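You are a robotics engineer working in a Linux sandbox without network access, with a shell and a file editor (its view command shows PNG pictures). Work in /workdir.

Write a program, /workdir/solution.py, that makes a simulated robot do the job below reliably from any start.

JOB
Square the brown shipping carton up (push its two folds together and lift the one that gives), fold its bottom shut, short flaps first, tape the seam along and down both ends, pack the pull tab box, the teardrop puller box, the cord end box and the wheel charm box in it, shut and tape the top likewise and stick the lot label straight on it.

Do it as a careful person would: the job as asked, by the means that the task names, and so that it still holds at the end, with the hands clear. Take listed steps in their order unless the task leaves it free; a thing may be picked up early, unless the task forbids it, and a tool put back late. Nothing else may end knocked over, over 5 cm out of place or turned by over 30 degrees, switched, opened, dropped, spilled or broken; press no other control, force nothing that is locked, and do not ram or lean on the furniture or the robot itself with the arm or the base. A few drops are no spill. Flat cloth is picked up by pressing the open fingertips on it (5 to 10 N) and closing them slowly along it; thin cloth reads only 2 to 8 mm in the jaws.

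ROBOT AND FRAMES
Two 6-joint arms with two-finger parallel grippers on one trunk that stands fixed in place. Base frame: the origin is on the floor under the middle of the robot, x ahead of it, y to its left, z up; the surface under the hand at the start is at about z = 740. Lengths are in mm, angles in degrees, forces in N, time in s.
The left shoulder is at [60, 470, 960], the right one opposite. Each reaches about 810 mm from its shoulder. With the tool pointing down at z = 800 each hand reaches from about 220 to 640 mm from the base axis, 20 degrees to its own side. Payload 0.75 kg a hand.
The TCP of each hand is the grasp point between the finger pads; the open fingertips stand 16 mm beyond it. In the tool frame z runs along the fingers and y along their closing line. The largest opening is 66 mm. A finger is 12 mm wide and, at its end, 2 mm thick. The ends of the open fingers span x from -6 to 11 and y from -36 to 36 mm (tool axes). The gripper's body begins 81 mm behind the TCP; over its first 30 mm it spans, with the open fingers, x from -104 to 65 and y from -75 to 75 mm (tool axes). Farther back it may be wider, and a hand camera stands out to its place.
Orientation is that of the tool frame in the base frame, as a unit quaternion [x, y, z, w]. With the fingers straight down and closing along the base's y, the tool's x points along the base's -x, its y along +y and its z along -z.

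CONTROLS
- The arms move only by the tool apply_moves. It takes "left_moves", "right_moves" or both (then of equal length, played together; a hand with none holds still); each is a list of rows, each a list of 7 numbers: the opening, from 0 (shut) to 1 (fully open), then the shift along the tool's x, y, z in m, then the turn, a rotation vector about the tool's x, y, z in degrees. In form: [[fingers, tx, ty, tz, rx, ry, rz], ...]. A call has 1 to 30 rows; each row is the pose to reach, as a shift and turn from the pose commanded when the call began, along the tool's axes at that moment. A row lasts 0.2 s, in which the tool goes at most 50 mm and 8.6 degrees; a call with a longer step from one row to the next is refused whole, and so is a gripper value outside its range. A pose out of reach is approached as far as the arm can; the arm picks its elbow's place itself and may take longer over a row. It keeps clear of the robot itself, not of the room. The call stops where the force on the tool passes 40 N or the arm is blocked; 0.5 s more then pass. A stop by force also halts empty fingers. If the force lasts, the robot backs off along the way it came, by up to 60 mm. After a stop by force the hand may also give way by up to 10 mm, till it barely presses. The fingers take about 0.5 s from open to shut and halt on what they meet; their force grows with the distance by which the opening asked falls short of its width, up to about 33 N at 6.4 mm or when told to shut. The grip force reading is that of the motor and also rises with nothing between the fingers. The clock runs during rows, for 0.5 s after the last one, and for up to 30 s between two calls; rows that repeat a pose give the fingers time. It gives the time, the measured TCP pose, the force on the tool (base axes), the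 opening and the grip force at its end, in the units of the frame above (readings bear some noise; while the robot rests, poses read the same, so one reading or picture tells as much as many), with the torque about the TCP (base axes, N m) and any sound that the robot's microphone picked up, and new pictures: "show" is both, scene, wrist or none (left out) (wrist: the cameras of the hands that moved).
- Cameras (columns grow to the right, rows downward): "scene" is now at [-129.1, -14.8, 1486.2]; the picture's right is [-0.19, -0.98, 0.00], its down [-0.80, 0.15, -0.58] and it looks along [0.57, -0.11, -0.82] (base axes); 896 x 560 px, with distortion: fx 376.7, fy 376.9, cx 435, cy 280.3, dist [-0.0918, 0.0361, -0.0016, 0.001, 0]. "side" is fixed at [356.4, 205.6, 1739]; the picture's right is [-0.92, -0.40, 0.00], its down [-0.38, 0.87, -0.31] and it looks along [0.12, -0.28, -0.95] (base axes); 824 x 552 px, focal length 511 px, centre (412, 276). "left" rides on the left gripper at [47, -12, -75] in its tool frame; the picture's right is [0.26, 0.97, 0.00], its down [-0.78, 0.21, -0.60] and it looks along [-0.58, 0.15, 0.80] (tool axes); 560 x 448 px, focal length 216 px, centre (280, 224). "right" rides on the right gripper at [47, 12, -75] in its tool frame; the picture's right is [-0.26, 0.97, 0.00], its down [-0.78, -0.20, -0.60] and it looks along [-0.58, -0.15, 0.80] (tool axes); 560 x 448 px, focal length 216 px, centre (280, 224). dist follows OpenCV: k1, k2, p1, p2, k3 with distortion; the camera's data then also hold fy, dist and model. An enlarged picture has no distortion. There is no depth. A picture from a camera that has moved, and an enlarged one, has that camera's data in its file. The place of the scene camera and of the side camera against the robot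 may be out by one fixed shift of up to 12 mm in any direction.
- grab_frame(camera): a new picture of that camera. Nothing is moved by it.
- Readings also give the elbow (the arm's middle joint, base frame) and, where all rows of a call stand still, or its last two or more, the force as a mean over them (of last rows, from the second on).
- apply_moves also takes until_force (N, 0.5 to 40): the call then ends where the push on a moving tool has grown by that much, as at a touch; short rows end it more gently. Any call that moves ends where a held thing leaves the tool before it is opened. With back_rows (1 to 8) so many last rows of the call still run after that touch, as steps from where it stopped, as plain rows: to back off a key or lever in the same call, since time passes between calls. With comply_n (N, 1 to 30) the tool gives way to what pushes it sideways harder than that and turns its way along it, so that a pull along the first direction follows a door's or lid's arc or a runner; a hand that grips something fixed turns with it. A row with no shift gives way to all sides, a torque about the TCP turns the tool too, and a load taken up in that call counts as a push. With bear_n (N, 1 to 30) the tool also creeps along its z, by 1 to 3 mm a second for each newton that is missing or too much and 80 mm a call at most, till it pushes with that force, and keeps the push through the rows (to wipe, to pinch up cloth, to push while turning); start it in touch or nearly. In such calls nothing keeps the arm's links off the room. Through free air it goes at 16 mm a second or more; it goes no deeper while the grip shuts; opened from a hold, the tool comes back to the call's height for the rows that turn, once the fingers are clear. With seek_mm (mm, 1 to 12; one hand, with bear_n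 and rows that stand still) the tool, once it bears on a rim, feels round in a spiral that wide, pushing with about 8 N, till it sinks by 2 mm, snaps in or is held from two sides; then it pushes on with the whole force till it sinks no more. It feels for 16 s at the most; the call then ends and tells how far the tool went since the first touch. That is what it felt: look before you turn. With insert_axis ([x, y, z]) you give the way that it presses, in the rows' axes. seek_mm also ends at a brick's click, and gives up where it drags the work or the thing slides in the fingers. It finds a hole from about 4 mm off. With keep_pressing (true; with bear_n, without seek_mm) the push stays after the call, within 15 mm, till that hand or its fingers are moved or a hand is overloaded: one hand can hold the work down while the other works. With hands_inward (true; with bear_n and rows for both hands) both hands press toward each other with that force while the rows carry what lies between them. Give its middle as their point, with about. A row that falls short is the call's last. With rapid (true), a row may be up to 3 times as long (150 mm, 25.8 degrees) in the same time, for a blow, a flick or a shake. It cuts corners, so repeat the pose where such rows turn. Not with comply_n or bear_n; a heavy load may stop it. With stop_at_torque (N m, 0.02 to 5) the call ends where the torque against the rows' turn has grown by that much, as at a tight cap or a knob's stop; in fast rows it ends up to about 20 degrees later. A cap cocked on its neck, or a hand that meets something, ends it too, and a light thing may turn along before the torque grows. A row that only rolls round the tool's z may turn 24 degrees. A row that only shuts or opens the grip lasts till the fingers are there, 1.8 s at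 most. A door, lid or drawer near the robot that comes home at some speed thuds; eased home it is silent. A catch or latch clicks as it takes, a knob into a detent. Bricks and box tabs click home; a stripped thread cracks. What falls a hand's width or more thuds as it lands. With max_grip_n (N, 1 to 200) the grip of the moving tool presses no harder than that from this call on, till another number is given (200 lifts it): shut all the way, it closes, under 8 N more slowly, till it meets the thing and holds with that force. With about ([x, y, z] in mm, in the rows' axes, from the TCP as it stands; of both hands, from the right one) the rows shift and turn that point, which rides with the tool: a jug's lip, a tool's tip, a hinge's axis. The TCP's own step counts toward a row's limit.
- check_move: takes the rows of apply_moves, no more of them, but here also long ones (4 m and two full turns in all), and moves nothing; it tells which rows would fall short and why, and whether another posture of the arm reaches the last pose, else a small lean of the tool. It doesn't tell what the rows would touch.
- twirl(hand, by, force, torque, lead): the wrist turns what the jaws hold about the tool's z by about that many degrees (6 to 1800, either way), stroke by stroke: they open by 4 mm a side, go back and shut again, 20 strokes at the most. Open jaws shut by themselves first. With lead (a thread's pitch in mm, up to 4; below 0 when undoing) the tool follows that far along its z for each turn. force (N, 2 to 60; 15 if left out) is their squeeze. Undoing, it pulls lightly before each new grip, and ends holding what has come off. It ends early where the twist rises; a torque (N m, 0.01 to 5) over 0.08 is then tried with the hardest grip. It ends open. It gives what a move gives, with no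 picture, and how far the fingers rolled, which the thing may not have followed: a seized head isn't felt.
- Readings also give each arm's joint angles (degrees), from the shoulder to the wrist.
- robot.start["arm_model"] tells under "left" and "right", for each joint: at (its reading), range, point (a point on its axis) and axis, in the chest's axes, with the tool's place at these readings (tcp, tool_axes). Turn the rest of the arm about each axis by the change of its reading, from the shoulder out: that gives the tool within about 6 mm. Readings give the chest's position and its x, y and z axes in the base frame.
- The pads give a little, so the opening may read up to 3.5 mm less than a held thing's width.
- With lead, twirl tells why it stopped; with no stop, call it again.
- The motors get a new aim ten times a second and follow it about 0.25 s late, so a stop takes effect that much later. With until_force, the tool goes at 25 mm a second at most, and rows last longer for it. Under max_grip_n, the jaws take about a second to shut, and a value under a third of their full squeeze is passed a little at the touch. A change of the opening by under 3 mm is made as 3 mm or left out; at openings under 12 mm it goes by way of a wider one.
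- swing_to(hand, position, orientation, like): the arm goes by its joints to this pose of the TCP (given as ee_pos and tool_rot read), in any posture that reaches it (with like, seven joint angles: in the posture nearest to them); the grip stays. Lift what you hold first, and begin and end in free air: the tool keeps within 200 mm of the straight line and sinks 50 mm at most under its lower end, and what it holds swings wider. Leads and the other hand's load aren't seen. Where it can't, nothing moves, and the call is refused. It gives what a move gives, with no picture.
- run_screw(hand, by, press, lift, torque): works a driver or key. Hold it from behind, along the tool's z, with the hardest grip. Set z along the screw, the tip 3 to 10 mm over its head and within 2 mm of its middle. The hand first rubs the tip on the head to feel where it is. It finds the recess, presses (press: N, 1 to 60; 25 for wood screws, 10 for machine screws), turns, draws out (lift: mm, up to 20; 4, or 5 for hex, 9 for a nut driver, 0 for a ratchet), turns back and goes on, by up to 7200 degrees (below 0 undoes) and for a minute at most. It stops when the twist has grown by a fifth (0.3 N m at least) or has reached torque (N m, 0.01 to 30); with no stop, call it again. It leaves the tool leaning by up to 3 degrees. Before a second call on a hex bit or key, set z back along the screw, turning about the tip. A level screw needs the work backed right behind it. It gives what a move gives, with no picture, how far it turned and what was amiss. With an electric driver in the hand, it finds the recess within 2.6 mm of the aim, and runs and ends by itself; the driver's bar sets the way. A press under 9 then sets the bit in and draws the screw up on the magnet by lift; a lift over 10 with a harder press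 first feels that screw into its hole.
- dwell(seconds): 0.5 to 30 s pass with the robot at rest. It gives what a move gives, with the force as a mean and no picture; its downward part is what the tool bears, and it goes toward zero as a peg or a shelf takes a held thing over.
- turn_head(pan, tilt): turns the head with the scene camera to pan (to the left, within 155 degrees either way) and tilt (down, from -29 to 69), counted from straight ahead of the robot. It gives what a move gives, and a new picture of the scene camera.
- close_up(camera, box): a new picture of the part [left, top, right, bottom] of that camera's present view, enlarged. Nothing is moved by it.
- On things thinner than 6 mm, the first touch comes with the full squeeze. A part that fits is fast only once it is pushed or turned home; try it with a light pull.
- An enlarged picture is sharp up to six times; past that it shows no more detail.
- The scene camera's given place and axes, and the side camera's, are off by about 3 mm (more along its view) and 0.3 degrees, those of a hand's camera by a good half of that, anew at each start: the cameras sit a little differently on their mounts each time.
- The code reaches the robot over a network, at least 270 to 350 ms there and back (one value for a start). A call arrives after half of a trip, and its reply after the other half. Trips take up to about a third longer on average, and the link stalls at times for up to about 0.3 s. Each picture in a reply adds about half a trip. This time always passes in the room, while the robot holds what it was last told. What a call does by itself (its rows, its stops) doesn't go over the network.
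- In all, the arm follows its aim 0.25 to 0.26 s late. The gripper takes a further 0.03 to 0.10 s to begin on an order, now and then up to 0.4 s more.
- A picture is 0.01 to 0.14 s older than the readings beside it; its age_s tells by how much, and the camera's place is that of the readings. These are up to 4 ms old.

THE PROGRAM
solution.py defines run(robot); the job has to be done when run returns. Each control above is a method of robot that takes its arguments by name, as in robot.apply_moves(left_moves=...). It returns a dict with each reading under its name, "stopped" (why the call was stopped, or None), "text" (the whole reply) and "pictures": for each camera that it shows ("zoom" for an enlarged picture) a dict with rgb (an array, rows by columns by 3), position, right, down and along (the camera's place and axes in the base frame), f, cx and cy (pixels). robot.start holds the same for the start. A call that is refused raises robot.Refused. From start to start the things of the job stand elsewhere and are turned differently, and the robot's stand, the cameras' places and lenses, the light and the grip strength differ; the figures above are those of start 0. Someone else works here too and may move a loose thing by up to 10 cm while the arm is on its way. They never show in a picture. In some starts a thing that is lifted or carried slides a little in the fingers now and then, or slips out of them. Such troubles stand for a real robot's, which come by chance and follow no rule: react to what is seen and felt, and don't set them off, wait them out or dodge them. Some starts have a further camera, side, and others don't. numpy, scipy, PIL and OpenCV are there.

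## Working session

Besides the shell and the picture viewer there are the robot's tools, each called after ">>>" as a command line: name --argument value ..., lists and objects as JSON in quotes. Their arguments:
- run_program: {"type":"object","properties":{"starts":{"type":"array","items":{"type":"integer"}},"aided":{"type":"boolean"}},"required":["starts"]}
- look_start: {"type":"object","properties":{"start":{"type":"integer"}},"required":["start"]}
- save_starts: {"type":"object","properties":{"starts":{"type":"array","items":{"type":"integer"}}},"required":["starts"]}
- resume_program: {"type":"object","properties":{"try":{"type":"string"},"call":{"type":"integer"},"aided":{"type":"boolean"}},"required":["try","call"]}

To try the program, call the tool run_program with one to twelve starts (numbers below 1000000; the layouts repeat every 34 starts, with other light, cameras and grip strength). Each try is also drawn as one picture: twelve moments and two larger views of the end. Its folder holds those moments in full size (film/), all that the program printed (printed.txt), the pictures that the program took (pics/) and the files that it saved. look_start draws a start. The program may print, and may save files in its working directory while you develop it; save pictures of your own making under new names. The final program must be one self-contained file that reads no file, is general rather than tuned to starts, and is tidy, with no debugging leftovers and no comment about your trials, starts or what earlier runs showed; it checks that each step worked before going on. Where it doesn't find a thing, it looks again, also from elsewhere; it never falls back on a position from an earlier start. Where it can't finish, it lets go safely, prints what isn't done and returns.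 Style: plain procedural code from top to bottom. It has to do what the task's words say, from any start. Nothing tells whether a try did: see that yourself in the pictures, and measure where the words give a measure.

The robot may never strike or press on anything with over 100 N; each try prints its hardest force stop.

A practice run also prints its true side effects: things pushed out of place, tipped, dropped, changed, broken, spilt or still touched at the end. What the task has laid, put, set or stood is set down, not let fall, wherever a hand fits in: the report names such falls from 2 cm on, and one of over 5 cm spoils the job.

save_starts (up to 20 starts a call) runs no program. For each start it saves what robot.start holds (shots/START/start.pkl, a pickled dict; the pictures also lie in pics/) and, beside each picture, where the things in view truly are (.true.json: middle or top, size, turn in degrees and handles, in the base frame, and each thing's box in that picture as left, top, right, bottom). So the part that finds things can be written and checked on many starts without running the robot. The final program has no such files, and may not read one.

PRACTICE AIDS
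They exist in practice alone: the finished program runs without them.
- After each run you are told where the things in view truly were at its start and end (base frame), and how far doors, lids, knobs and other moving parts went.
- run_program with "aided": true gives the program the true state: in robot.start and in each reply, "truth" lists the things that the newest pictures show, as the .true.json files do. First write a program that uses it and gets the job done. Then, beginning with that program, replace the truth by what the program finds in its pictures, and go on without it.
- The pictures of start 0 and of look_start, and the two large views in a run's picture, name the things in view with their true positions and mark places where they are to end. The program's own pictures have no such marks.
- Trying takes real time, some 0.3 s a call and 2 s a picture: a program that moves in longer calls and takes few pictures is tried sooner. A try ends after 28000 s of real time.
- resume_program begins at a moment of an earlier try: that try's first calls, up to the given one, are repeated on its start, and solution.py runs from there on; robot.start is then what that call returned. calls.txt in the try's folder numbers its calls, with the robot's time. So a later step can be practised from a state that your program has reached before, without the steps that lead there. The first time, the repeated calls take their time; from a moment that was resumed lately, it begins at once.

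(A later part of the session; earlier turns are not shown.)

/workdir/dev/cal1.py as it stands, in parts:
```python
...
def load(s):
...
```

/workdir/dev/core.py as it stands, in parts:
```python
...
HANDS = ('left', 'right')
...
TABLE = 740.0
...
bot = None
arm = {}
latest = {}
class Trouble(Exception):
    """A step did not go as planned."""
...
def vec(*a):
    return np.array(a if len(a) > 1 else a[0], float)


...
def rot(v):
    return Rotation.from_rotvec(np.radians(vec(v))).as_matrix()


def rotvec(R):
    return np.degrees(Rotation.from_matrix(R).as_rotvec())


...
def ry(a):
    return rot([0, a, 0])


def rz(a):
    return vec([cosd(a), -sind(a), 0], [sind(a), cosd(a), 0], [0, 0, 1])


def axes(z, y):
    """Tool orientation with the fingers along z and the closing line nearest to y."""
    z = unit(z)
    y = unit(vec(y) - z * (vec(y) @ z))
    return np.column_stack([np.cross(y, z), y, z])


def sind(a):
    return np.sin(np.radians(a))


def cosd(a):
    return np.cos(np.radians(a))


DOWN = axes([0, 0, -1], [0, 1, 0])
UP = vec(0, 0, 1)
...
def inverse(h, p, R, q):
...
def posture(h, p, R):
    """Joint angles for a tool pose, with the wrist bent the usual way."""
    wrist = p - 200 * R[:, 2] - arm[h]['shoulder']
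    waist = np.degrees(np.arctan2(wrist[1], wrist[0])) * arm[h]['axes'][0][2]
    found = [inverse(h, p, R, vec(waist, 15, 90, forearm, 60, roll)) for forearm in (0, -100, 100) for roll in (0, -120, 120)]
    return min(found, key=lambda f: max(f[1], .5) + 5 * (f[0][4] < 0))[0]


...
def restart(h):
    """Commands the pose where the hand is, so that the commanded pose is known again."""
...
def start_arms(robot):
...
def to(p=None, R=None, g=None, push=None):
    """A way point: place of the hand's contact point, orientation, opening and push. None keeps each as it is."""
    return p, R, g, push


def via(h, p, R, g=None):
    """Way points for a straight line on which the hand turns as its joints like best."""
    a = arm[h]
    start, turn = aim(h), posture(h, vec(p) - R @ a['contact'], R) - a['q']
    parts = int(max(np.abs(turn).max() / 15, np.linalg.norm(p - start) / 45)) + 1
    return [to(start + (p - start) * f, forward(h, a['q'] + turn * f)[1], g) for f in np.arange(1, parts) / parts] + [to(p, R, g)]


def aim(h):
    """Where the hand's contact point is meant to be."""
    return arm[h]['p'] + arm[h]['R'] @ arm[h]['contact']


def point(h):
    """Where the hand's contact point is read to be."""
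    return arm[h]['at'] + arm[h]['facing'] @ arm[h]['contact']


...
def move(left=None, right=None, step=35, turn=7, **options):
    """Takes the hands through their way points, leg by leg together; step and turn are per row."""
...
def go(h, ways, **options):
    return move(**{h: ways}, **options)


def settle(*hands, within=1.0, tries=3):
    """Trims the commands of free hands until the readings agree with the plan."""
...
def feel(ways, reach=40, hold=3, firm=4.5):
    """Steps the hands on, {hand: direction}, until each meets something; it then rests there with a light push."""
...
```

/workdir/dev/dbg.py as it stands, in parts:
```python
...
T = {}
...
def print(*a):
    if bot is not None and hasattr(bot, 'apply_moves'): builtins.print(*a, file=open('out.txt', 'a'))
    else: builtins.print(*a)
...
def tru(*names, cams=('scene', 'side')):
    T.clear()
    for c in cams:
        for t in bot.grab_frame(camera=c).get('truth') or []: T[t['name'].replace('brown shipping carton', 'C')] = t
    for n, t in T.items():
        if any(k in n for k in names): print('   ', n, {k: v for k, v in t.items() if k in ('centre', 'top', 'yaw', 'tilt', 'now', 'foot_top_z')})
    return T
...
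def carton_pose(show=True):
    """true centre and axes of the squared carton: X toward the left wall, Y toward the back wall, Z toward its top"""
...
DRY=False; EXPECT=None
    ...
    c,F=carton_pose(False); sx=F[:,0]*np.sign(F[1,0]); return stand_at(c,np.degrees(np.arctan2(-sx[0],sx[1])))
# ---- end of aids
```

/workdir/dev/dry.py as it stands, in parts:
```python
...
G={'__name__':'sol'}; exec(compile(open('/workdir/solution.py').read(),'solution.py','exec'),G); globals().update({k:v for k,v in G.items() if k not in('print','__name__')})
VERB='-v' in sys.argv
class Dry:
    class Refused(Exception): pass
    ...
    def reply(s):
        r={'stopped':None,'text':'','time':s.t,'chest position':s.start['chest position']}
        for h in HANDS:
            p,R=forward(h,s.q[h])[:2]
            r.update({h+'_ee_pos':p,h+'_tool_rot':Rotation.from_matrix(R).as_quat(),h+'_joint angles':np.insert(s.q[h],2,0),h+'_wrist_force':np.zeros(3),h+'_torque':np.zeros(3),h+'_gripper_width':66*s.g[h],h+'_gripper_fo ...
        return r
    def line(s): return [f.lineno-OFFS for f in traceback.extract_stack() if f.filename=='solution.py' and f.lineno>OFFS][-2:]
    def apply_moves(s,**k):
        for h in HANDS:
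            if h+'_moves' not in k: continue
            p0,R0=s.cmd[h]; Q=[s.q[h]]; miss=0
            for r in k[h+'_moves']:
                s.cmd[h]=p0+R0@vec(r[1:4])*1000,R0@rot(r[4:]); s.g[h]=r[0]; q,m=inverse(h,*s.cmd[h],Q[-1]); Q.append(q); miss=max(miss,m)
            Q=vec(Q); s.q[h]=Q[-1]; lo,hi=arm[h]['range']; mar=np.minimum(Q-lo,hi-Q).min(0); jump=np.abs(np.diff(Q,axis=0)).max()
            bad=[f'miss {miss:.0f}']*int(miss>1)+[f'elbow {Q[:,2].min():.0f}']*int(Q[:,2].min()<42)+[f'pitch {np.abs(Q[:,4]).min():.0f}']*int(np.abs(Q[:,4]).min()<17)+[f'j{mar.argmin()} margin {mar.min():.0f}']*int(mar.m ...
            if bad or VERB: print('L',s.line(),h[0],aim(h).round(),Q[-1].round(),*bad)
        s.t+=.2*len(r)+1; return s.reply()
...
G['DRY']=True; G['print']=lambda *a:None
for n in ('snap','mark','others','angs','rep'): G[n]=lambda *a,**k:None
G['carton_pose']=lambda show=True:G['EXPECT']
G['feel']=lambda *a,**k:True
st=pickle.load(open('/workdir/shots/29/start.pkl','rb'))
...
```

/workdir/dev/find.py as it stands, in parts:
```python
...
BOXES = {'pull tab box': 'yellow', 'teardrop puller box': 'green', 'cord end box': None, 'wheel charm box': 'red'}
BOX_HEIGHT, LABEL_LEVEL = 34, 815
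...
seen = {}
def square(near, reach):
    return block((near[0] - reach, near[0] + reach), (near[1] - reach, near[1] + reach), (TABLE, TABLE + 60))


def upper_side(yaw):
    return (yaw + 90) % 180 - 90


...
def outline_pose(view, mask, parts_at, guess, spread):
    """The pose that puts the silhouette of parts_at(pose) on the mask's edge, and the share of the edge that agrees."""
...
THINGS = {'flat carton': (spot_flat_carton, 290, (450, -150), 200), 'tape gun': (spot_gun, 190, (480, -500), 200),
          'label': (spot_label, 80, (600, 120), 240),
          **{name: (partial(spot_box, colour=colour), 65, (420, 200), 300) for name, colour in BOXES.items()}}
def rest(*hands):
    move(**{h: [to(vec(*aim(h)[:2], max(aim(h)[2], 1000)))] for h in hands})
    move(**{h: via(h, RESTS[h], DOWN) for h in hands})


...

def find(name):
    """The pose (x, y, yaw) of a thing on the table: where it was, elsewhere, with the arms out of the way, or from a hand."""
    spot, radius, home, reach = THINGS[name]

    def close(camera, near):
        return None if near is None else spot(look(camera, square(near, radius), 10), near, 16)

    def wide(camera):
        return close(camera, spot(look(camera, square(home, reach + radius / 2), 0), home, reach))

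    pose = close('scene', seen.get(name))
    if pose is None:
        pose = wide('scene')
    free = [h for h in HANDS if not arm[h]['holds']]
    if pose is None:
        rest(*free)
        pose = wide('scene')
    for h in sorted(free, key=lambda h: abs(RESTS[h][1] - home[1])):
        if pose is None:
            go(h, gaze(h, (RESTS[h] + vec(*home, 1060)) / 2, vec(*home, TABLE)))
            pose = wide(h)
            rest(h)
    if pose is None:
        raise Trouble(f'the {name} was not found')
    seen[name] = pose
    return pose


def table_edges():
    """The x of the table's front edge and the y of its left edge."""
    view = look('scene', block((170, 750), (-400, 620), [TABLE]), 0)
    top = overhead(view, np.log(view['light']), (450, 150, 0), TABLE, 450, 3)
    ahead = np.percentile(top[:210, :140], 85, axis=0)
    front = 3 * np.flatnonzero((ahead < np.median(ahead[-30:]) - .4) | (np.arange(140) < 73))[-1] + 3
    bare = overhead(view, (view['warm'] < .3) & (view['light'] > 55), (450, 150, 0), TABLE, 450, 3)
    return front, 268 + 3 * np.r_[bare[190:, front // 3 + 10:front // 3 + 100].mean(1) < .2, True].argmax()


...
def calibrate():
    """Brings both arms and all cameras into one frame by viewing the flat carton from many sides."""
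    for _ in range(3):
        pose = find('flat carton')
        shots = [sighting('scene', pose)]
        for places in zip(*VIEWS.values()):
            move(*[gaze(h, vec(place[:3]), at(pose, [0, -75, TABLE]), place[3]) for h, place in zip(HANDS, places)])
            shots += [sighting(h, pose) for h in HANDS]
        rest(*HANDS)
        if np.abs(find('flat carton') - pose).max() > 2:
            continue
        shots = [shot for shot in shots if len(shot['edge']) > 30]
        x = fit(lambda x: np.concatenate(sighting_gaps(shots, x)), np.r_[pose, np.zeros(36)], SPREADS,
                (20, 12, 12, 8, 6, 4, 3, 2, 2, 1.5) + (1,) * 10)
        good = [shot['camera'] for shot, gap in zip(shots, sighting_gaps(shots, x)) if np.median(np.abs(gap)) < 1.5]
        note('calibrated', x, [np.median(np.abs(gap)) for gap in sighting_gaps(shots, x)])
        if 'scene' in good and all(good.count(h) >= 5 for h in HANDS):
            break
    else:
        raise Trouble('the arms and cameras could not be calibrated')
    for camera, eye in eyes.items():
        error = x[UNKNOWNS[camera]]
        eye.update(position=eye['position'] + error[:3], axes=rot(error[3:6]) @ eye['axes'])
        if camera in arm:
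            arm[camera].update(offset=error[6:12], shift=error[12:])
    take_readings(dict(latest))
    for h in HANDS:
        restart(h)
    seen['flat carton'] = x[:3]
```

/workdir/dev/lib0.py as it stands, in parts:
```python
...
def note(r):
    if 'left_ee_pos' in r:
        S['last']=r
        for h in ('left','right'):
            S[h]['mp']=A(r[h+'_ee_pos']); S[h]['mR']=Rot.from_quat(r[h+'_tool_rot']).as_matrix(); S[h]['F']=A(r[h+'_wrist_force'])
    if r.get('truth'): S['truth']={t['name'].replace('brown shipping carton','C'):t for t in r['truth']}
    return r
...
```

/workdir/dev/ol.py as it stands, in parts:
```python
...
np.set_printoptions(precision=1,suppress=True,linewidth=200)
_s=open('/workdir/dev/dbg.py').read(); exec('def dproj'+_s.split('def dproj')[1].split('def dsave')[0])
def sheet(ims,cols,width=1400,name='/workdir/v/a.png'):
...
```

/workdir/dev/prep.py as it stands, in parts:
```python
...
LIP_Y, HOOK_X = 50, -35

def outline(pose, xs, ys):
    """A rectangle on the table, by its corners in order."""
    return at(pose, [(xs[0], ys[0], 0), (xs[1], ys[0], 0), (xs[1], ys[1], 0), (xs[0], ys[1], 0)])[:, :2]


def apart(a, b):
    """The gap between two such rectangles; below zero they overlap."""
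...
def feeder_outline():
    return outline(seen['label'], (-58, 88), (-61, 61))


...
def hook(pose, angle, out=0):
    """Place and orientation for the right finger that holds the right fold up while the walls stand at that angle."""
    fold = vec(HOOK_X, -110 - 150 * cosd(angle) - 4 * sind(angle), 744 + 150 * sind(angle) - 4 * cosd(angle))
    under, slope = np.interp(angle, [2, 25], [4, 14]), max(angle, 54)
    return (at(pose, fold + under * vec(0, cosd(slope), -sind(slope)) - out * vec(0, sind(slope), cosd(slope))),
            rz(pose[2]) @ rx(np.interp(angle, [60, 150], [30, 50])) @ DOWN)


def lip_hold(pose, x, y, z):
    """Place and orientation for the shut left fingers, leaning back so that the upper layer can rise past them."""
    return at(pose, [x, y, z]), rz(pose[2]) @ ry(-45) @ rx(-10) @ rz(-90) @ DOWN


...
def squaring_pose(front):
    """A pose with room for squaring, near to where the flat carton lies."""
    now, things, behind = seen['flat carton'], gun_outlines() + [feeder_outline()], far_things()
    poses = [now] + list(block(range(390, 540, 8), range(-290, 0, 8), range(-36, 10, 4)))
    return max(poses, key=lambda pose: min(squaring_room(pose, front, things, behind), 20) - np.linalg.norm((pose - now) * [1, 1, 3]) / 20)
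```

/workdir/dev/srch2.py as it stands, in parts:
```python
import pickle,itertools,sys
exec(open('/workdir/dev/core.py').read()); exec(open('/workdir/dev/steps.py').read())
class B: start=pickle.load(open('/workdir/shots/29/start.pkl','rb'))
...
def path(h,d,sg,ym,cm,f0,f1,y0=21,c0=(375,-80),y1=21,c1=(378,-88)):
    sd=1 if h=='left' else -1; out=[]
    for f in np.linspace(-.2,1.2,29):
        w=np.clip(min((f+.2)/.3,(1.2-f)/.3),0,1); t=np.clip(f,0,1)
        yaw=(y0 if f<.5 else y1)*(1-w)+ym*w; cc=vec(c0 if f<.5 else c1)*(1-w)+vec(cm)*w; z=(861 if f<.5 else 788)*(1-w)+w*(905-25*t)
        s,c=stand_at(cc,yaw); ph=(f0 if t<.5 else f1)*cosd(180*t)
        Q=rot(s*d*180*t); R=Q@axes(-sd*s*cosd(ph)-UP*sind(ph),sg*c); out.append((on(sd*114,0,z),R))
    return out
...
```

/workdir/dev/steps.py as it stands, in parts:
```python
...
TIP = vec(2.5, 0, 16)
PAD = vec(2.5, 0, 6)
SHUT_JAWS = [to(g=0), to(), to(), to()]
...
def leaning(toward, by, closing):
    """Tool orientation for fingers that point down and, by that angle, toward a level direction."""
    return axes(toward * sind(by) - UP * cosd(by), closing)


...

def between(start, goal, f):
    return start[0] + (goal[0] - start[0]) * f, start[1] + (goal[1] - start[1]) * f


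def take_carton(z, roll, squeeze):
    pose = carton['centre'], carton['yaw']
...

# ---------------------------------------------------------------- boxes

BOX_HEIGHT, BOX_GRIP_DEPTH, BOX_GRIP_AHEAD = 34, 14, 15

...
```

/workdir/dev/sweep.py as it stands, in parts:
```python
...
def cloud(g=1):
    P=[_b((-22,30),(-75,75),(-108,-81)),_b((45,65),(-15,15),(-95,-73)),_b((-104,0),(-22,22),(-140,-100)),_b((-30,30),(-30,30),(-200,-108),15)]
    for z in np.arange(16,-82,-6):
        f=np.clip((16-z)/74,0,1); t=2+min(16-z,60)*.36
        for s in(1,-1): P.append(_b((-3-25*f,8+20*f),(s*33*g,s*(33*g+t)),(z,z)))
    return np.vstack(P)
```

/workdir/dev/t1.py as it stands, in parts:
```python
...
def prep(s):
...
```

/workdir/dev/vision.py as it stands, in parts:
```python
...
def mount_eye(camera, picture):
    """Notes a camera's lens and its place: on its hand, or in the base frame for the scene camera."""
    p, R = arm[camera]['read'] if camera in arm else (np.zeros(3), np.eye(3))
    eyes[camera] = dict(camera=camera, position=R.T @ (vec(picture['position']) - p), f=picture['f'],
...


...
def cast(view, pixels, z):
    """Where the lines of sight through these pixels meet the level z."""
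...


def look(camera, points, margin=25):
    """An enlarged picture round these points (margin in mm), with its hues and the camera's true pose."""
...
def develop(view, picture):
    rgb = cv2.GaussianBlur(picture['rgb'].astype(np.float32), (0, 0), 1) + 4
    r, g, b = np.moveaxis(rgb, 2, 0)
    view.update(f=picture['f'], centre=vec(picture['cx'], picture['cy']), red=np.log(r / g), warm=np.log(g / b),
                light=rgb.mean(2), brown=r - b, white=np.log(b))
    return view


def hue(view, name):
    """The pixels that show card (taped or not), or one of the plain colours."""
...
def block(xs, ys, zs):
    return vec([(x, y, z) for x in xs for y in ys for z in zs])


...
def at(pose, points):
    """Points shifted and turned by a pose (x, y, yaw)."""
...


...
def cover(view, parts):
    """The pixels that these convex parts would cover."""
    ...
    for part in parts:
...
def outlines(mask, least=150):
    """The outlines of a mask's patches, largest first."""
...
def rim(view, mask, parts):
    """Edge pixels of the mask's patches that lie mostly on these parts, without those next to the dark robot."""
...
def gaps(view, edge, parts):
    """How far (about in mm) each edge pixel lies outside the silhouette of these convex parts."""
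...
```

View /workdir/v/a.png

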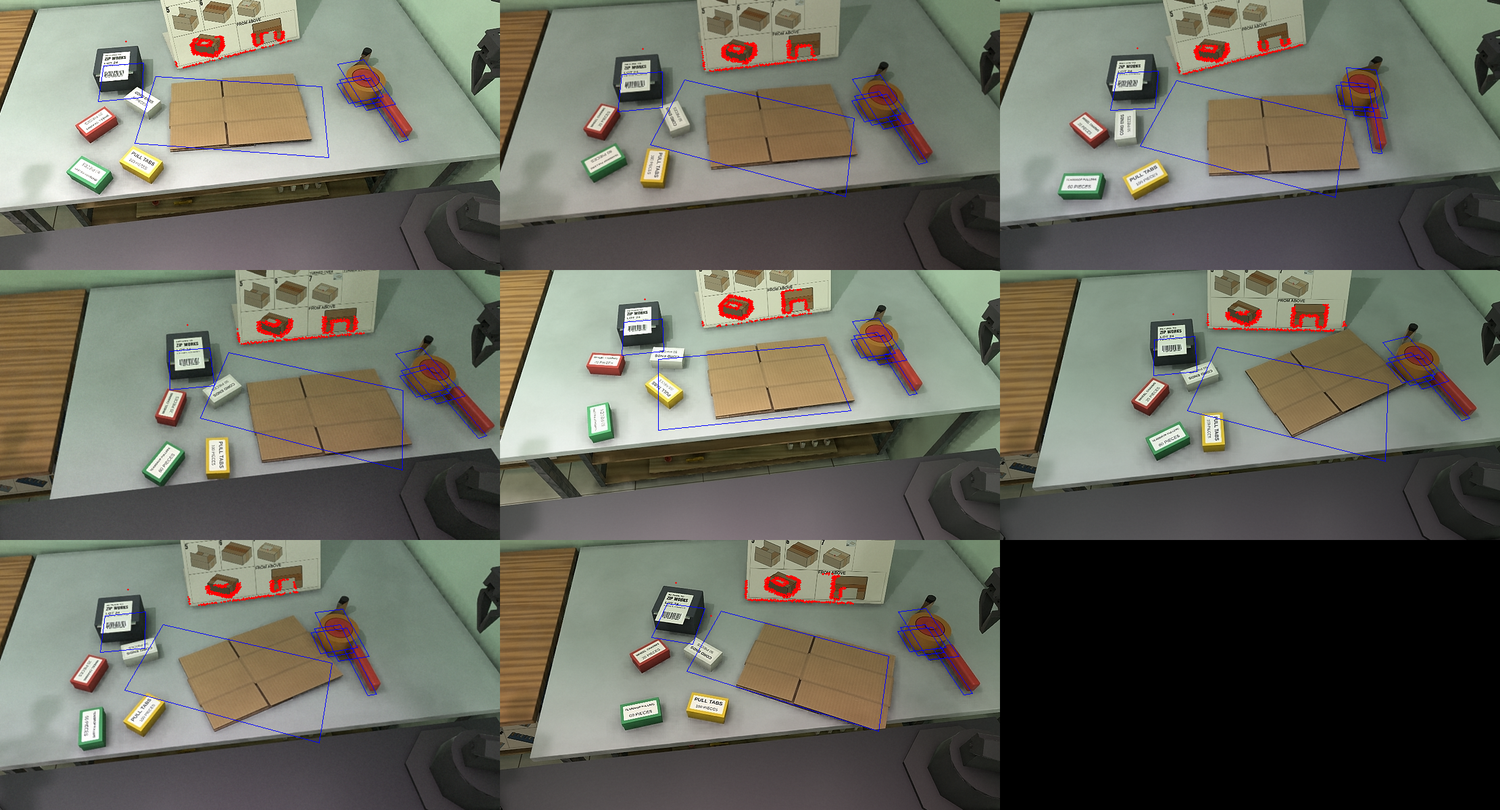

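```bash
cd /workdir; python3 - <<'E'
s=open('/workdir/dev/find.py').read()
s=s.replace("return front, 268 + 3 * np.r_[bare[190:, front // 3 + 10:front // 3 + 100].mean(1) < .2, True].argmax()",
"return front, 310 + 3 * np.r_[bare[204:274, front // 3 + 20:front // 3 + 110].mean(1) < .4, True].argmax()")
s=s.replace('''def find(name):
    """The pose (x, y, yaw) of a thing on the table: where it was, elsewhere, with the arms out of the way, or from a hand."""
    spot, radius, home, reach = THINGS[name]

    def close(camera, near):
        return None if near is None else spot(look(camera, square(near, radius), 10), near, 16)

    def wide(camera):
        return close(camera, spot(look(camera, square(home, reach + radius / 2), 0), home, reach))

    pose = close('scene', seen.get(name))
    if pose is None:
''','''def glance(name, camera, near):
    """The pose of a thing in a close view of the place near, or None."""
    spot, radius = THINGS[name][:2]
    return None if near is None else spot(look(camera, square(near, radius), 10), near, 16)


def find(name, hand=None):
    """The pose (x, y, yaw) of a thing on the table: where it was, elsewhere, with the arms out of the way, or from a hand."""
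    spot, radius, home, reach = THINGS[name]

    def wide(camera):
        return glance(name, camera, spot(look(camera, square(home, reach + radius / 2), 0), home, reach))

    pose = glance(name, hand, seen.get(name)) if hand else None
    if pose is None:
        pose = glance(name, 'scene', seen.get(name))
    if pose is None:
''')
s=s.replace('''def table_edges():''','''def moved(was, now):
    """About how far, in mm, a thing has moved between two poses."""
    return np.hypot(np.linalg.norm(now[:2] - was[:2]), upper_side(now[2] - was[2]))


def see_carton(parts_at, guess, spread):
    """The opened carton's pose (and shape) near a guess, from its silhouette."""
    view = look('scene', np.vstack(parts_at(guess)), 120)
    mask = hue(view, 'card')
    pose, share = outline_pose(view, mask, parts_at, guess, spread)
    lines = outlines(mask & cover(view, [square(guess, 160) + [0, 0, dz] for dz in (0, 100)]))
    if share < .7 and lines:
        middles = [cast(view, line.mean(0, keepdims=True), 830)[0, :2] for line in (lines[0], outlines(cover(view, parts_at(guess)))[0])]
        other = outline_pose(view, mask, parts_at, np.r_[guess[:2] + middles[0] - middles[1], guess[2:]], spread)
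        pose, share = max((pose, share), other, key=lambda found: found[1])
    noteview('carton', view, mask, parts_at(pose), pose, share)
    if share < .35:
        raise Trouble('the carton does not look as it should')
    return pose


def table_edges():''')
s=s.replace("if np.abs(find('flat carton') - pose).max() > 2:","if moved(pose, find('flat carton')) > 2:")
open('/workdir/dev/find.py','w').write(s)

s=open('/workdir/dev/prep.py').read()
s=s.replace('''def outline(pose, xs, ys):''','''def between(start, goal, f):
    return vec(start) + (vec(goal) - start) * f


def outline(pose, xs, ys):''')
s+='''

def drag_flat_carton(goal):
    """Slides the flat carton to the goal under the right fingertips."""
    def press(pose, z, push=0):
        return to(at(pose, [0, -120, z]), rz(pose[2]) @ DOWN, 1, -push * UP)

    arm['right']['contact'] = TIP
    for _ in range(5):
        pose = find('flat carton')
        if moved(pose, goal) < 5:
            return
        go('right', via('right', *press(pose, 860)[:3]))
        if moved(pose, find('flat carton')) > 5:
            continue
        go('right', press(pose, 765), step=25)
        go('right', [press(pose, 749), press(pose, 749, 5), to()], step=5)
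        go('right', [press(between(pose, goal, f), 749, 5) for f in (.25, .5, .75, 1, 1, 1)], step=8, turn=2.5)
        go('right', [press(goal, 753), press(goal, 765), press(goal, 900)], step=25)
        flat_report('dragged', goal)
    if moved(find('flat carton'), goal) > 15:
        raise Trouble('the flat carton could not be slid to a free place')


# ---------------------------------------------------------------- boxes

def box_outline(pose):
    return outline(pose, (-45, 45), (-26, 26))


def box_grip(pose, floor):
    """Fingertip place and tool orientation for a box whose long side runs along the pose's x."""
    ahead = rz(pose[2])[:, 0]
    return at(pose, [15, 0, floor + BOX_HEIGHT - 14]), leaning(ahead, 20, np.cross(UP, ahead))


def strain(h, p, R):
    """How awkward a pose of the contact point is for the arm; under 100 it is easy."""
    p = p - R @ arm[h]['contact']
    q, miss = inverse(h, p, R, posture(h, p, R))
    return 50 * miss + abs(q[5]) / 2 + abs(q[3]) / 4 + 4 * max(0, 55 - q[2]) + 5 * max(0, 30 - q[4])


def finger_room(name, pose):
    """The gap that the open fingers round a box leave to the other boxes and the feeder."""
    others = [box_outline(seen[other]) for other in BOXES if other != name and other in seen]
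    return min([apart(outline(pose, (-2, 28), (-39, 39)), other) for other in others]
               + [apart(outline(pose, (-25, 20), (-52, 52)), feeder_outline())])


def easiest_way(name, pose):
    """A box's pose, or that turned by half, whichever is better to grip, and how awkward it is."""
    ways = [(way, strain('left', *box_grip(way, TABLE + 50)) + 12 * max(0, 6 - finger_room(name, way)))
            for way in (pose, pose + [0, 0, 180])]
    return min(ways, key=lambda way: way[1])


def take_box(name, height):
    """Picks a box up by its long sides and lifts it by that height. Gives the pose at which it stood."""
    a = arm['left']
    a['contact'] = TIP
    pose = find(name)
    for _ in range(4):
        p, R = box_grip(easiest_way(name, pose)[0], TABLE)
        go('left', to(vec(*aim('left')[:2], max(aim('left')[2], 860))))
        go('left', via('left', p + 100 * UP, R, 1) + [to(p + 60 * UP)])
        was, pose = pose, find(name, 'left')
        if moved(was, pose) < 10 and np.linalg.norm(aim('left') - p) < 100:
            break
    pose = easiest_way(name, pose)[0]
    p, R = box_grip(pose, TABLE)
    box_report('hover', name, was, pose)
    go('left', via('left', p + 60 * UP, R, 1) + [to(p + 28 * UP)])
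    settle('left')
    go('left', [to(p)] + SHUT_JAWS + [to(), to()], step=10, max_grip_n=14)
    if not 46 < a['width'] < 56:
        raise Trouble(f'the {name} was not gripped')
    a['holds'] = name
    go('left', [to(p + 15 * UP), to(p + height * UP)], step=20)
    box_report('lifted', name)
    return pose


def put_box(pose, floor, clear, tilt=0):
    """Sets the held box down there, from that height; tilted, it lands on its right edge and rocks flat."""
    p, R = box_grip(pose, floor)
    edge, Q = at(pose, [0, -26, floor]), rot(rz(pose[2])[:, 0] * tilt)
    p, R = edge + Q @ (p - edge), Q @ R
    above = vec(p[0], p[1], clear)
    go('left', via('left', above, R))
    settle('left')
    box_report('above', arm['left']['holds'])
    go('left', [to(p + 18 * UP)], step=15)
    go('left', [to(p + UP), to()], step=5)
    arm['left']['holds'] = None
    go('left', [to(p + 2 * UP, g=.92), to(), to(), to(p + 25 * Q @ UP), to(above + 9 * (Q @ UP - UP))], step=20)
    go('left', to(g=1), max_grip_n=200)


def parking_room(pose, zones):
    return min(apart(box_outline(pose), zone) for zone in zones)


def park_box(name, zones, edges):
    """Takes a box out of the zones that the work needs, to a free place on the left."""
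    pose = find(name)
    if parking_room(pose, zones) > 0:
        return
    others = [box_outline(seen[other]) for other in BOXES if other != name] + [feeder_outline()]
    places = block(range(285, 620, 5), range(180, 480, 10), (0, 90))
    for place in sorted(places, key=lambda place: np.hypot(place[0] - 330, (place[1] - 410) * 1.5) + (place[2] == 0) * 15):
        corners = box_outline(place)
        if (corners[:, 0].min() > edges[0] + 5 and corners[:, 1].max() < edges[1] - 5 and parking_room(place, zones) > 5
                and parking_room(place, others) > 24 and easiest_way(name, place)[1] < 190):
            break
    else:
        raise Trouble(f'there is no place for the {name}')
    passing = min(apart(outline(between(pose, place, f), (-50, 50), (-50, 50)), feeder_outline()) for f in (0, .2, .4, .6, .8))
    height = 46 if passing > 15 else 92
    take_box(name, height)
    put_box(easiest_way(name, place)[0], TABLE, TABLE + 20 + height)
    seen[name] = place
    box_report('parked', name, place)
    if parking_room(find(name), zones) < -5:
        raise Trouble(f'the {name} is still in the way')


def make_room(edges):
    """Parks the boxes on the left and slides the flat carton to where it can be squared."""
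    for name in ('tape gun', 'label', *BOXES):
        find(name)
    goal = squaring_pose(edges[0])
    note('goal', goal, seen['flat carton'], edges)
    zones = [outline((0, 0, 0), (0, x), (-400, y)) for x, y in ((900, 150), (470, 235))]
    zones += [outline((0, 0, 0), (328, 412), (0, 325)), outline(goal, (-130, 130), (0, 245))]
    waiting = list(BOXES)
    while waiting:
        name = max(waiting, key=lambda name: min(finger_room(name, seen[name]), 8) + seen[name][1] / 100)
        attempt(park_box, name, zones, edges)
        waiting.remove(name)
    rest('left')
    attempt(drag_flat_carton, goal)


# ---------------------------------------------------------------- squaring

def tube(shape):
    """The opened carton on its side: shape is its pose and the angle of its end walls."""
    base = block((-120, 120), np.array([-1, 1]) * (111 + 3 * sind(shape[3])), [741])
    return [at(shape, np.vstack([base, base + [0, -150 * cosd(shape[3]), 4 + 152 * sind(shape[3])]]))]


def hold_lip(pose):
    """Presses the left fingers on the narrow lip by which the carton's lower layer stands out."""
    go('left', to(*lip_hold(pose, -134, LIP_Y + 40, 762)), step=20)
    go('left', to(*lip_hold(pose, -134, LIP_Y + 40, 750)), step=5)
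    if not feel({'left': -UP}, hold=2):
        raise Trouble('the table was not felt')
    table, lift = point('left')[2], 6.5
    for _ in range(4):
        go('left', [to(*lip_hold(pose, -132, LIP_Y + 20, table + lift + 7), push=[0, 0, 0]), to(), to(*lip_hold(pose, -129, LIP_Y, table + lift)), to()], step=5)
        go('left', [to(*lip_hold(pose, -115, LIP_Y, table + lift)), to(*lip_hold(pose, -112, LIP_Y, table + lift - 4))], step=3)
        feel({'left': -UP}, hold=5)
        height = point('left')[2] - table
        note('lip', table, lift, height)
        if 1.8 < height < 6:
            return go('left', to(push=-10 * UP))
        lift += -2.5 if height > 6 else 1.5
        go('left', to(aim('left') + 12 * UP, push=[0, 0, 0]))
        pose = find('flat carton')
    raise Trouble('the lip of the carton was not felt')


def square_carton():
    """Holds the left fold's side down, pushes the right fold toward it and lifts that until the carton stays square."""
    arm['left']['contact'], arm['right']['contact'] = vec(6, 2, 16), vec(2.5, -33, 16)
    pose = find('flat carton')
    p, R = hook(pose, 2)
    move(via('left', *lip_hold(pose, -125, LIP_Y + 40, 850), 0), via('right', at(pose, [HOOK_X, -275, 850]), R, 1))
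    if moved(pose, find('flat carton')) > 6:
        raise Trouble('the flat carton was moved')
    hold_lip(pose)
    pose = find('flat carton')
    go('right', [to(at(pose, [HOOK_X, -272, 765]))], step=20)
    go('right', [to(at(pose, [HOOK_X, -272, 750]))], step=5)
    feel({'right': -UP}, hold=2)
    low, across = (point('right')[2] - TABLE) * UP, rz(pose[2])[:, 1]
    note('low', low)

    def sweep(angles, push):
        go('right', [to(hook(pose, angle)[0] + low, hook(pose, angle)[1], push=push * across) for angle in angles], step=10)

    go('right', to(hook(pose, 2, -1)[0] + low, push=1.5 * across), step=3)
    sweep(range(5, 41, 5), 1)
    flat_report('40')
    shape = see_carton(tube, np.r_[pose, 40], [10, 10, 5, 15])
    if abs(shape[3] - 40) > 12:
        raise Trouble('the carton did not open')
    angle = 40
    for top in (140, 144, 148, 152, 156):
        sweep(np.linspace(angle, top, 16), 1)
        flat_report(top)
        sweep(np.linspace(top, 72, 12), 0)
        flat_report('rest')
        shape, angle = see_carton(tube, np.r_[shape[:3], 88], [10, 10, 5, 15]), 72
        if shape[3] > 87:
            break
    move([to(push=[0, 0, 0]), to(aim('left') - 10 * rz(pose[2])[:, 0] + 12 * UP), to(lip_hold(pose, -150, LIP_Y + 60, 900)[0])],
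         [to(), to(aim('right') - 25 * across + 25 * UP), to(aim('right') - 60 * across + 100 * UP)])
    rest('left')
    return shape


def stand_carton_up(shape, goal):
    """Pinches the upper flap of the carton's bottom and stands the carton on its head at the goal."""
    def pinch(Q, middle, bend, back=0):
        R = ry(bend) @ axes([cosd(30), sind(30), 0], -UP)
        return middle + Q @ ([-46, 0, 76.5] + ry(bend) @ [-62, 0, 0] - back * R[:, 2]), Q @ R

    a = arm['right']
    a['contact'] = PAD
    lying, middle = rz(shape[2]), at(shape, [0, -75 * cosd(shape[3]), 818])
    p, R = pinch(lying, middle, 15, 45)
    go('right', via('right', p + 60 * UP, R, .8) + [to(p - 4 * UP)])
    if moved(shape, see_carton(tube, shape, [30, 30, 15, 5])) > 8:
        raise Trouble('the carton was moved')
    go('right', [to(pinch(lying, middle, 15)[0] - 8 * UP), to(g=.4), to(*pinch(lying, middle, 15), 0), to(), to(), to()], step=15)
    note('pinched', a['width'])
    if a['width'] < .8:
        raise Trouble("the carton's flap was not gripped")
    a['holds'] = 'carton'
    go('right', to(*pinch(lying, middle + 25 * UP, 5)), step=10)
    turn, end = rotvec(rz(goal[2]) @ ry(90) @ lying.T), vec(goal[0], goal[1], 862)
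    go('right', [to(*pinch(rot(turn * f) @ lying, between(middle, end, f) + (10 + 40 * sind(162 * f)) * UP, 0)) for f in (.25, .5, .75, 1)], turn=5)
    go('right', [to(*pinch(rot(turn) @ lying, end - 3 * UP, 0)), to()], step=6)
    a['holds'] = None
    go('right', [to(g=.6), to(), to(), to(aim('right') - 55 * a['R'][:, 2])], step=15)
'''
open('/workdir/dev/prep.py','w').write(s)

s=open('/workdir/dev/steps.py').read()
s=s[:s.index("\n\n# ---------------------------------------------------------------- boxes")]
s=s.replace("""def between(start, goal, f):
    return start[0] + (goal[0] - start[0]) * f, start[1] + (goal[1] - start[1]) * f


""","")
open('/workdir/dev/steps.py','w').write(s)
E
cat >> dev/core.py <<'E'


def let_go():
    """Ends all pushing and gripping, and draws both hands back and up."""
    for h in HANDS:
        arm[h].update(holds=None, load=0.0)
    ways = {}
    for h in HANDS:
        back = aim(h) - 45 * arm[h]['R'][:, 2] + 10 * UP
        ways[h] = [to(push=[0, 0, 0], g=min(1, arm[h]['width'] / 66 + .2)), to(), to(), to(back), to(vec(*back[:2], max(back[2], 1000)))]
    move(**ways, step=20, max_grip_n=200)


def attempt(step, *arguments, tries=3):
    """Runs a step; where it goes wrong, lets go and runs it again."""
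    for left in reversed(range(tries)):
        try:
            return step(*arguments)
        except Trouble as trouble:
            print(f'{step.__name__}: {trouble}')
            if not left:
                raise
            let_go()
E
python3 - <<'E'
s=open('/workdir/dev/dbg.py').read()
s=s.replace("# ---- end of aids","""def note(*a): print(f"[{latest['time']:.0f}]",*[np.round(x,1) if isinstance(x,(float,np.floating)) else np.round(vec(x),1) if isinstance(x,(list,tuple)) else x for x in a])
NV=[0]
def noteview(tag,view,mask,parts,pose,share):
    NV[0]+=1; name=f'{tag}{NV[0]:02d}'; note(name,pose,'share %.2f'%share); im=view['rgb'].copy(); e=rim(view,mask,parts)
    if len(e):
        for p,g in zip(e,gaps(view,e,parts)): cv2.circle(im,tuple(map(int,p)),2,(0,255,0) if abs(g)<2.5 else (255,0,255) if g>0 else (0,0,255),-1)
    Image.fromarray(im).save(name+'.png'); keepview(name,view)
def keepview(name,view):
    import pickle; pickle.dump({**{k:view[k] for k in('camera','position','axes','f','centre')},'png':cv2.imencode('.png',view['rgb'])[1],'truth':dict(view.get('truth',{}))},open(name+'.pkl','wb'))
def flat_report(tag,goal=None):
    if DRY: return
    tru(cams=('scene',)); t=T.get('C'); w=T['C left wall']['now'] if 'C left wall' in T else 180-T['C back wall']['now'] if 'C back wall' in T else None
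    note(tag,'true',t and (t['centre'],t['yaw']+90,t.get('tilt')).__repr__(),'wall',w,'goal',goal,'L',point('left')-aim('left'),'R',point('right')-aim('right'))
def box_report(tag,name,*poses):
    if DRY: return
    tru(cams=('left','scene')); t=T.get(name); a=arm['left']
    if not t: return note(tag,name,'unseen')
    x=[vec(*(p[:2]-t['centre'][:2]),upper_side(p[2]-t['yaw'])) for p in poses]
    if a['holds']: x+=['in hand',a['facing'].T@(vec(t['centre'])-point('left')),'tilt',t.get('tilt'),'w',a['width']]
    note(tag,name[:5],*x)
# ---- end of aids""")
open('/workdir/dev/dbg.py','w').write(s)
s=open('/workdir/dev/vision.py').read()
s=s.replace("light=rgb.mean(2), brown=r - b, white=np.log(b))","light=rgb.mean(2), brown=r - b, white=np.log(b))\n    view['rgb'] = picture['rgb']  # dbg")
open('/workdir/dev/vision.py','w').write(s)
E
cat > dev/m1.py <<'E'
def run(robot):
    start_arms(robot)
    for h in HANDS:
        mount_eye(h, robot.start['pictures'][h])
        restart(h)
    rest(*HANDS)
    if not DRY:
        mount_eye('scene', bot.turn_head(pan=-7, tilt=52)['pictures']['scene'])
        calibrate()
    edges = table_edges()
    make_room(edges)
    shape = square_carton()
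    stand_carton_up(shape, vec(max(385, edges[0] + 85), -45, 0))
    if not DRY: carton_pose()
E
python3 - <<'E'
s=open('/workdir/dev/dry.py').read()
s=s.replace("for n in ('snap','mark','others','angs','rep')","for n in ('snap','mark','others','angs','rep','note')")
a=s.index("G['feel']=")
s=s[:a]+'''def feel(ways,**k):
    for h in ways: G['move'](**{h:to(vec(*aim(h)[:2],744 if k.get('hold')==5 else 740))}); arm[h]['at']=arm[h]['p'].copy(); arm[h]['facing']=arm[h]['R']
    return True
G['feel']=feel
L=pickle.load(open('/workdir/dev/layouts.pkl','rb'))
if 'find' in G:
    G['find']=lambda name,hand=None:seen[name]
    G['see_carton']=lambda parts,guess,spread:guess
    G['far_things']=lambda:vec([(seen["label"][0]+75,y) for y in np.arange(-450,-140,20)+seen["label"][1]])
    def fr(tag,goal=None):
        if tag=='dragged': seen['flat carton']=goal
    G['flat_report']=fr
st=pickle.load(open('/workdir/shots/29/start.pkl','rb'))
for n in [int(a) for a in sys.argv[1:] if a.isdigit()] or [29]:
    print('== layout',n)
    if 'find' in G: seen.clear(); seen.update({k:v.copy() for k,v in L[n].items() if k in THINGS}); G['table_edges']=lambda:L[n]['edges']
    try: G['run'](Dry(st))
    except Trouble as e: print('TROUBLE',e)
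    if 'find' in G and VERB: print({k[:4]:v.round().tolist() for k,v in seen.items()})
'''
s=s.replace("h+'_gripper_width':66*s.g[h]","h+'_gripper_width':max(66*s.g[h],51 if getattr(s,'grip',0)==14 and h=='left' else 3)")
s=s.replace("    def apply_moves(s,**k):\n","    def apply_moves(s,**k):\n        s.grip=k.get('max_grip_n',getattr(s,'grip',0))\n")
s=s.replace("            if bad or VERB:","            P=np.vstack([CL@(R0@rot(r[4:])).T+p0+R0@vec(r[1:4])*1000 for r in k[h+'_moves']]); P=P[P[:,2]<843]; bad+=[f'plate {P[:,0].min():.0f}'] if len(P) and P[:,0].min()<183 else []\n            if bad or VERB:")
s=s.replace("VERB='-v' in sys.argv","VERB='-v' in sys.argv\nsys.path.insert(0,'/workdir/dev'); from sweep import cloud; CL=cloud(.5)[::3]")
open('/workdir/dev/dry.py','w').write(s)
import pickle,numpy as np
L=pickle.load(open('/workdir/dev/layouts.pkl','rb'))
for s,R in L.items(): R['edges'][1]=min(520,round((R['label'][1]-15)/50)*50+345 if s not in (7,) else 445)
L[15]['edges'][0]=322; L[15]['edges'][1]=492
pickle.dump(L,open('/workdir/dev/layouts.pkl','wb'))
E
./b.sh vision find steps prep m1; time python3 dev/dry.py 29 6 15 9 5 2 2>&1 | cut -c1-150 | head -70
```

```text
== layout 29
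L [826, 772] l [567. 157. 820.] [ 39.  59.  38. -20.  81.  88.] elbow 32
L [826, 779] l [567. 157. 788.] [ 39.  61.  40. -21.  78.  90.] elbow 38
L [826, 780] l [567. 157. 788.] [ 38.  61.  40. -20.  78.  89.] elbow 40
L [826, 780] l [567. 157. 788.] [ 39.  62.  40. -21.  78.  90.] elbow 40
L [826, 780] l [567. 157. 788.] [ 38.  62.  40. -20.  78.  89.] elbow 40
L [826, 781] l [567. 157. 760.] [ 38.  64.  40. -21.  75.  91.] elbow 40 j1 margin 6
L [826, 785] l [567. 157. 852.] [ 38.  56.  33. -20.  87.  86.] elbow 33 j1 margin 6
L [827, 796] l [495. 395. 852.] [   0.   22.   97.   23.   61. -101.] elbow 33
== layout 6
L [826, 772] l [466. -76. 820.] [53. 70.  4.  2. 79. -6.] miss 13 elbow 4 j1 margin 0
L [826, 779] l [466. -76. 788.] [53. 70.  2.  2. 81. -6.] miss 105 elbow 2 j1 margin 0
L [826, 780] l [466. -76. 788.] [53. 70.  2.  2. 82. -7.] miss 126 elbow 2 j1 margin 0
L [826, 780] l [466. -76. 788.] [53. 70.  2.  2. 83. -6.] miss 137 elbow 2 j1 margin 0
L [826, 780] l [466. -76. 788.] [53. 70.  2.  2. 83. -6.] miss 148 elbow 2 j1 margin 0
L [826, 781] l [466. -76. 760.] [53. 70.  2.  2. 87. -6.] miss 153 elbow 2 j1 margin 0
L [826, 785] l [466. -76. 852.] [53. 70.  7.  2. 80. -6.] miss 139 elbow 2 j1 margin 0
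L [827, 796] l [605. 275. 852.] [ 13.  70.   2.  26. 126. -59.] miss 146 elbow 2 j1 margin 0
L [827, 797] l [605. 275. 852.] [ 13.  70.   2.  25. 126. -59.] miss 116 elbow 2 j1 margin 0
L [827, 797] l [605. 275. 852.] [ 13.  70.   2.  26. 126. -59.] miss 116 elbow 2 j1 margin 0
L [827, 797] l [605. 275. 852.] [ 13.  70.   2.  26. 126. -59.] miss 119 elbow 2 j1 margin 0
L [827, 799] l [605. 275. 778.] [ 13.  70.   2.  29. 126. -53.] miss 187 elbow 2 j1 margin 0
L [827, 800] l [605. 275. 761.] [ 13.  70.   2.  29. 126. -51.] miss 204 elbow 2 j1 margin 0
L [827, 802] l [605. 275. 852.] [ 13.  70.   2.  26. 126. -59.] miss 203 elbow 2 j1 margin 0
L [827, 803] l [605. 275. 852.] [ 13.  70.   2.  26. 126. -59.] miss 116 elbow 2 j1 margin 0
L [847, 263] l [ 605.  275. 1000.] [ 13.  54.  12.  20. 109. -71.] miss 95 elbow 2 j1 margin 0
L [847, 264] l [ 240.  520. 1040.] [-16. -34. 120.   0.  93. -16.] elbow 12 jump 27
L [955, 885] l [ 328. -125.  850.] [ 22. -11. 127.  42.  65.  47.] j4 margin 0
L [888, 862] l [ 320. -121.  750.] [ 75.  54.  74. -66.  28.  11.] plate 180
L [888, 863] l [ 320. -121.  740.] [ 75.  55.  73. -68.  28.  13.] plate 180
L [888, 867] l [ 308. -160.  746.] [ 77.  61.  59. -57.  33.   2.] plate 166
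L [888, 868] l [ 324. -167.  742.] [ 76.  64.  54. -54.  33.  -3.] j1 margin 6 plate 171
L [888, 869] l [ 324. -167.  744.] [ 76.  64.  54. -53.  33.  -3.] j1 margin 6
L [888, 873] l [ 324. -167.  744.] [ 76.  66.  51. -44.  31. -11.] j1 margin 4 plate 167
L [955, 914] l [314. -96. 900.] [ 75.  34.  80. -48.  36. -10.] j1 margin 4 plate 169
L [916, 264] l [ 240.  520. 1040.] [  39.   70.    2. -101.  126. -130.] miss 451 elbow 2 j1 margin 0
L [916, 264] l [ 240.  520. 1040.] [  -4.   70.    2. -102.  126. -143.] miss 502 elbow 2 j1 margin 0
== layout 15
L [826, 772] l [597.  66. 820.] [ 31.  63.  22.  18.  82. -71.] miss 42 elbow 7 j1 margin 0
L [826, 779] l [597.  66. 788.] [ 31.  63.  22.  18.  79. -72.] miss 67 elbow 7 j1 margin 0
L [826, 780] l [597.  66. 788.] [ 31.  64.  22.  18.  80. -71.] miss 82 elbow 7 j1 margin 0
L [826, 780] l [597.  66. 788.] [ 31.  64.  22.  18.  80. -70.] miss 87 elbow 7 j1 margin 0
L [826, 780] l [597.  66. 788.] [ 31.  64.  22.  18.  80. -70.] miss 89 elbow 7 j1 margin 0
L [826, 781] l [597.  66. 760.] [ 31.  70.   7.  18.  84. -70.] miss 99 elbow 7 j1 margin 0
L [826, 785] l [597.  66. 852.] [ 31.  63.  22.  18.  84. -70.] miss 80 elbow 7 j1 margin 0
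L [827, 796] l [515. 395. 852.] [   0.   26.   91.   23.   64. -100.] miss 23 elbow 7 j1 margin 0
L [956, 940] r [484. -45. 992.] [ 37.  38.  48.  25.  75. -55.] jump 26
== layout 9
L [900, 897] r [ 301. -252.  826.] [ 35.  -1. 138.  49.  21.  15.] pitch 17
L [907, 897] r [387. -59. 834.] [ 46.  22. 109.  82.  15.  -6.] pitch 15
L [907, 897] r [387. -59. 834.] [ 46.  24. 108.  88.  14. -12.] pitch 14
L [909, 897] r [ 327. -194.  872.] [ 40.   0. 127.  34.  26.  37.] pitch 14
== layout 5
L [827, 796] l [315. 410. 852.] [  10.    7.  122.    4.   70. -172.] j5 margin 3
L [827, 797] l [315. 410. 852.] [  11.    9.  121.    4.   69. -171.] j5 margin 3
L [827, 797] l [315. 410. 852.] [  10.    7.  122.    4.   70. -172.] j5 margin 3
L [827, 797] l [315. 410. 852.] [  11.    9.  121.    4.   69. -171.] j5 margin 3
L [827, 799] l [315. 410. 778.] [  11.   20.  125.    5.   56. -173.] j5 margin 2
L [827, 800] l [315. 410. 761.] [  11.   22.  125.    5.   53. -173.] j5 margin 2
L [827, 802] l [315. 410. 852.] [  11.    7.  121.    4.   70. -171.] j5 margin 2
L [827, 803] l [315. 410. 852.] [  11.    7.  121.    4.   70. -171.] j5 margin 4
L [826, 771] l [315. 410. 860.] [  11.    6.  120.    4.   72. -171.] j5 margin 4
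L [826, 772] l [310. 135. 820.] [ 49.  15. 119.  18.  28. -39.] j5 margin 4
== layout 2
L [826, 781] l [357. 207. 760.] [ 39.  22. 126.  19.  13. -30.] pitch 13
L [826, 785] l [357. 207. 806.] [ 39.  13. 124.  11.  22. -23.] pitch 13
L [827, 796] l [315. 410. 806.] [  10.   15.  123.    4.   61. -172.] j5 margin 3
L [827, 797] l [315. 410. 806.] [  11.   15.  124.    4.   61. -172.] j5 margin 3
L [827, 797] l [315. 410. 806.] [  10.   15.  123.    4.   61. -172.] j5 margin 3
L [827, 797] l [315. 410. 806.] [  11.   15.  125.    4.   61. -172.] j5 margin 3
real	0m49.909s
user	0m49.874s
sys	0m0.135s
```

```bash
cd /workdir; cat > /tmp/a.py <<'E'
exec(open('/workdir/dev/ol.py').read())
for n in ('vision','find','steps','prep'): exec(open(f'/workdir/dev/{n}.py').read())
class F: pass
f=F(); f.start=pickle.load(open('/workdir/shots/29/start.pkl','rb')); start_arms(f)
L=pickle.load(open('/workdir/dev/layouts.pkl','rb')); sh=arm['left']['shoulder']
def dist(pose,lean,u):
    r=[]
    for k in(0,180):
        ah=rz(pose[2]+k)[:,0]; r.append(np.linalg.norm(at(pose,[0,0,760])+u*ah-216*leaning(ah,lean,np.cross(UP,ah))[:,2]-sh))
    return min(r)
for s,R in L.items():
    o=[f"{n[0]} {R[n].round().astype(int)} {dist(R[n],20,15):.0f} {dist(R[n],35,0):.0f} {dist(R[n],45,-10):.0f}" for n in BOXES if dist(R[n],20,15)>548]
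    if o: print(s,*o,sep=' | ')
E
python3 /tmp/a.py
```

```text
0 | c [527  41 -67] 581 524 493
3 | c [ 537  119 -111] 579 573 573
4 | c [472  70  18] 549 528 521
6 | c [458 -63 121] 607 543 506
8 | c [475  34  89] 562 522 502
10 | c [549  47 -13] 595 541 511
11 | c [490  25   3] 582 546 529
12 | c [513  79 103] 552 504 479
14 | c [494  36 -54] 556 492 456 | w [534 161  47] 559 559 563
15 | p [480  93  41] 560 563 570 | c [600  81  79] 643 624 617 | w [ 598  253 -102] 573 572 577
16 | c [510  60  -2] 565 521 498
17 | c [478  93  54] 560 564 571
19 | c [499  40  68] 595 579 575
20 | c [507   2 108] 595 539 508
21 | c [478  -8  48] 631 633 638
22 | c [531  53  -1] 586 541 519
23 | c [498  -9 121] 592 529 493
25 | c [468  26 -25] 549 491 459
26 | c [527  57 -22] 568 509 476
28 | c [ 528   76 -180] 568 524 501
29 | c [ 557  146 -133] 586 585 590
30 | c [ 504   85 -108] 567 552 547
31 | c [484   3 174] 588 545 523
32 | c [487  15 165] 575 523 496
33 | c [495  25 -69] 569 511 480
```

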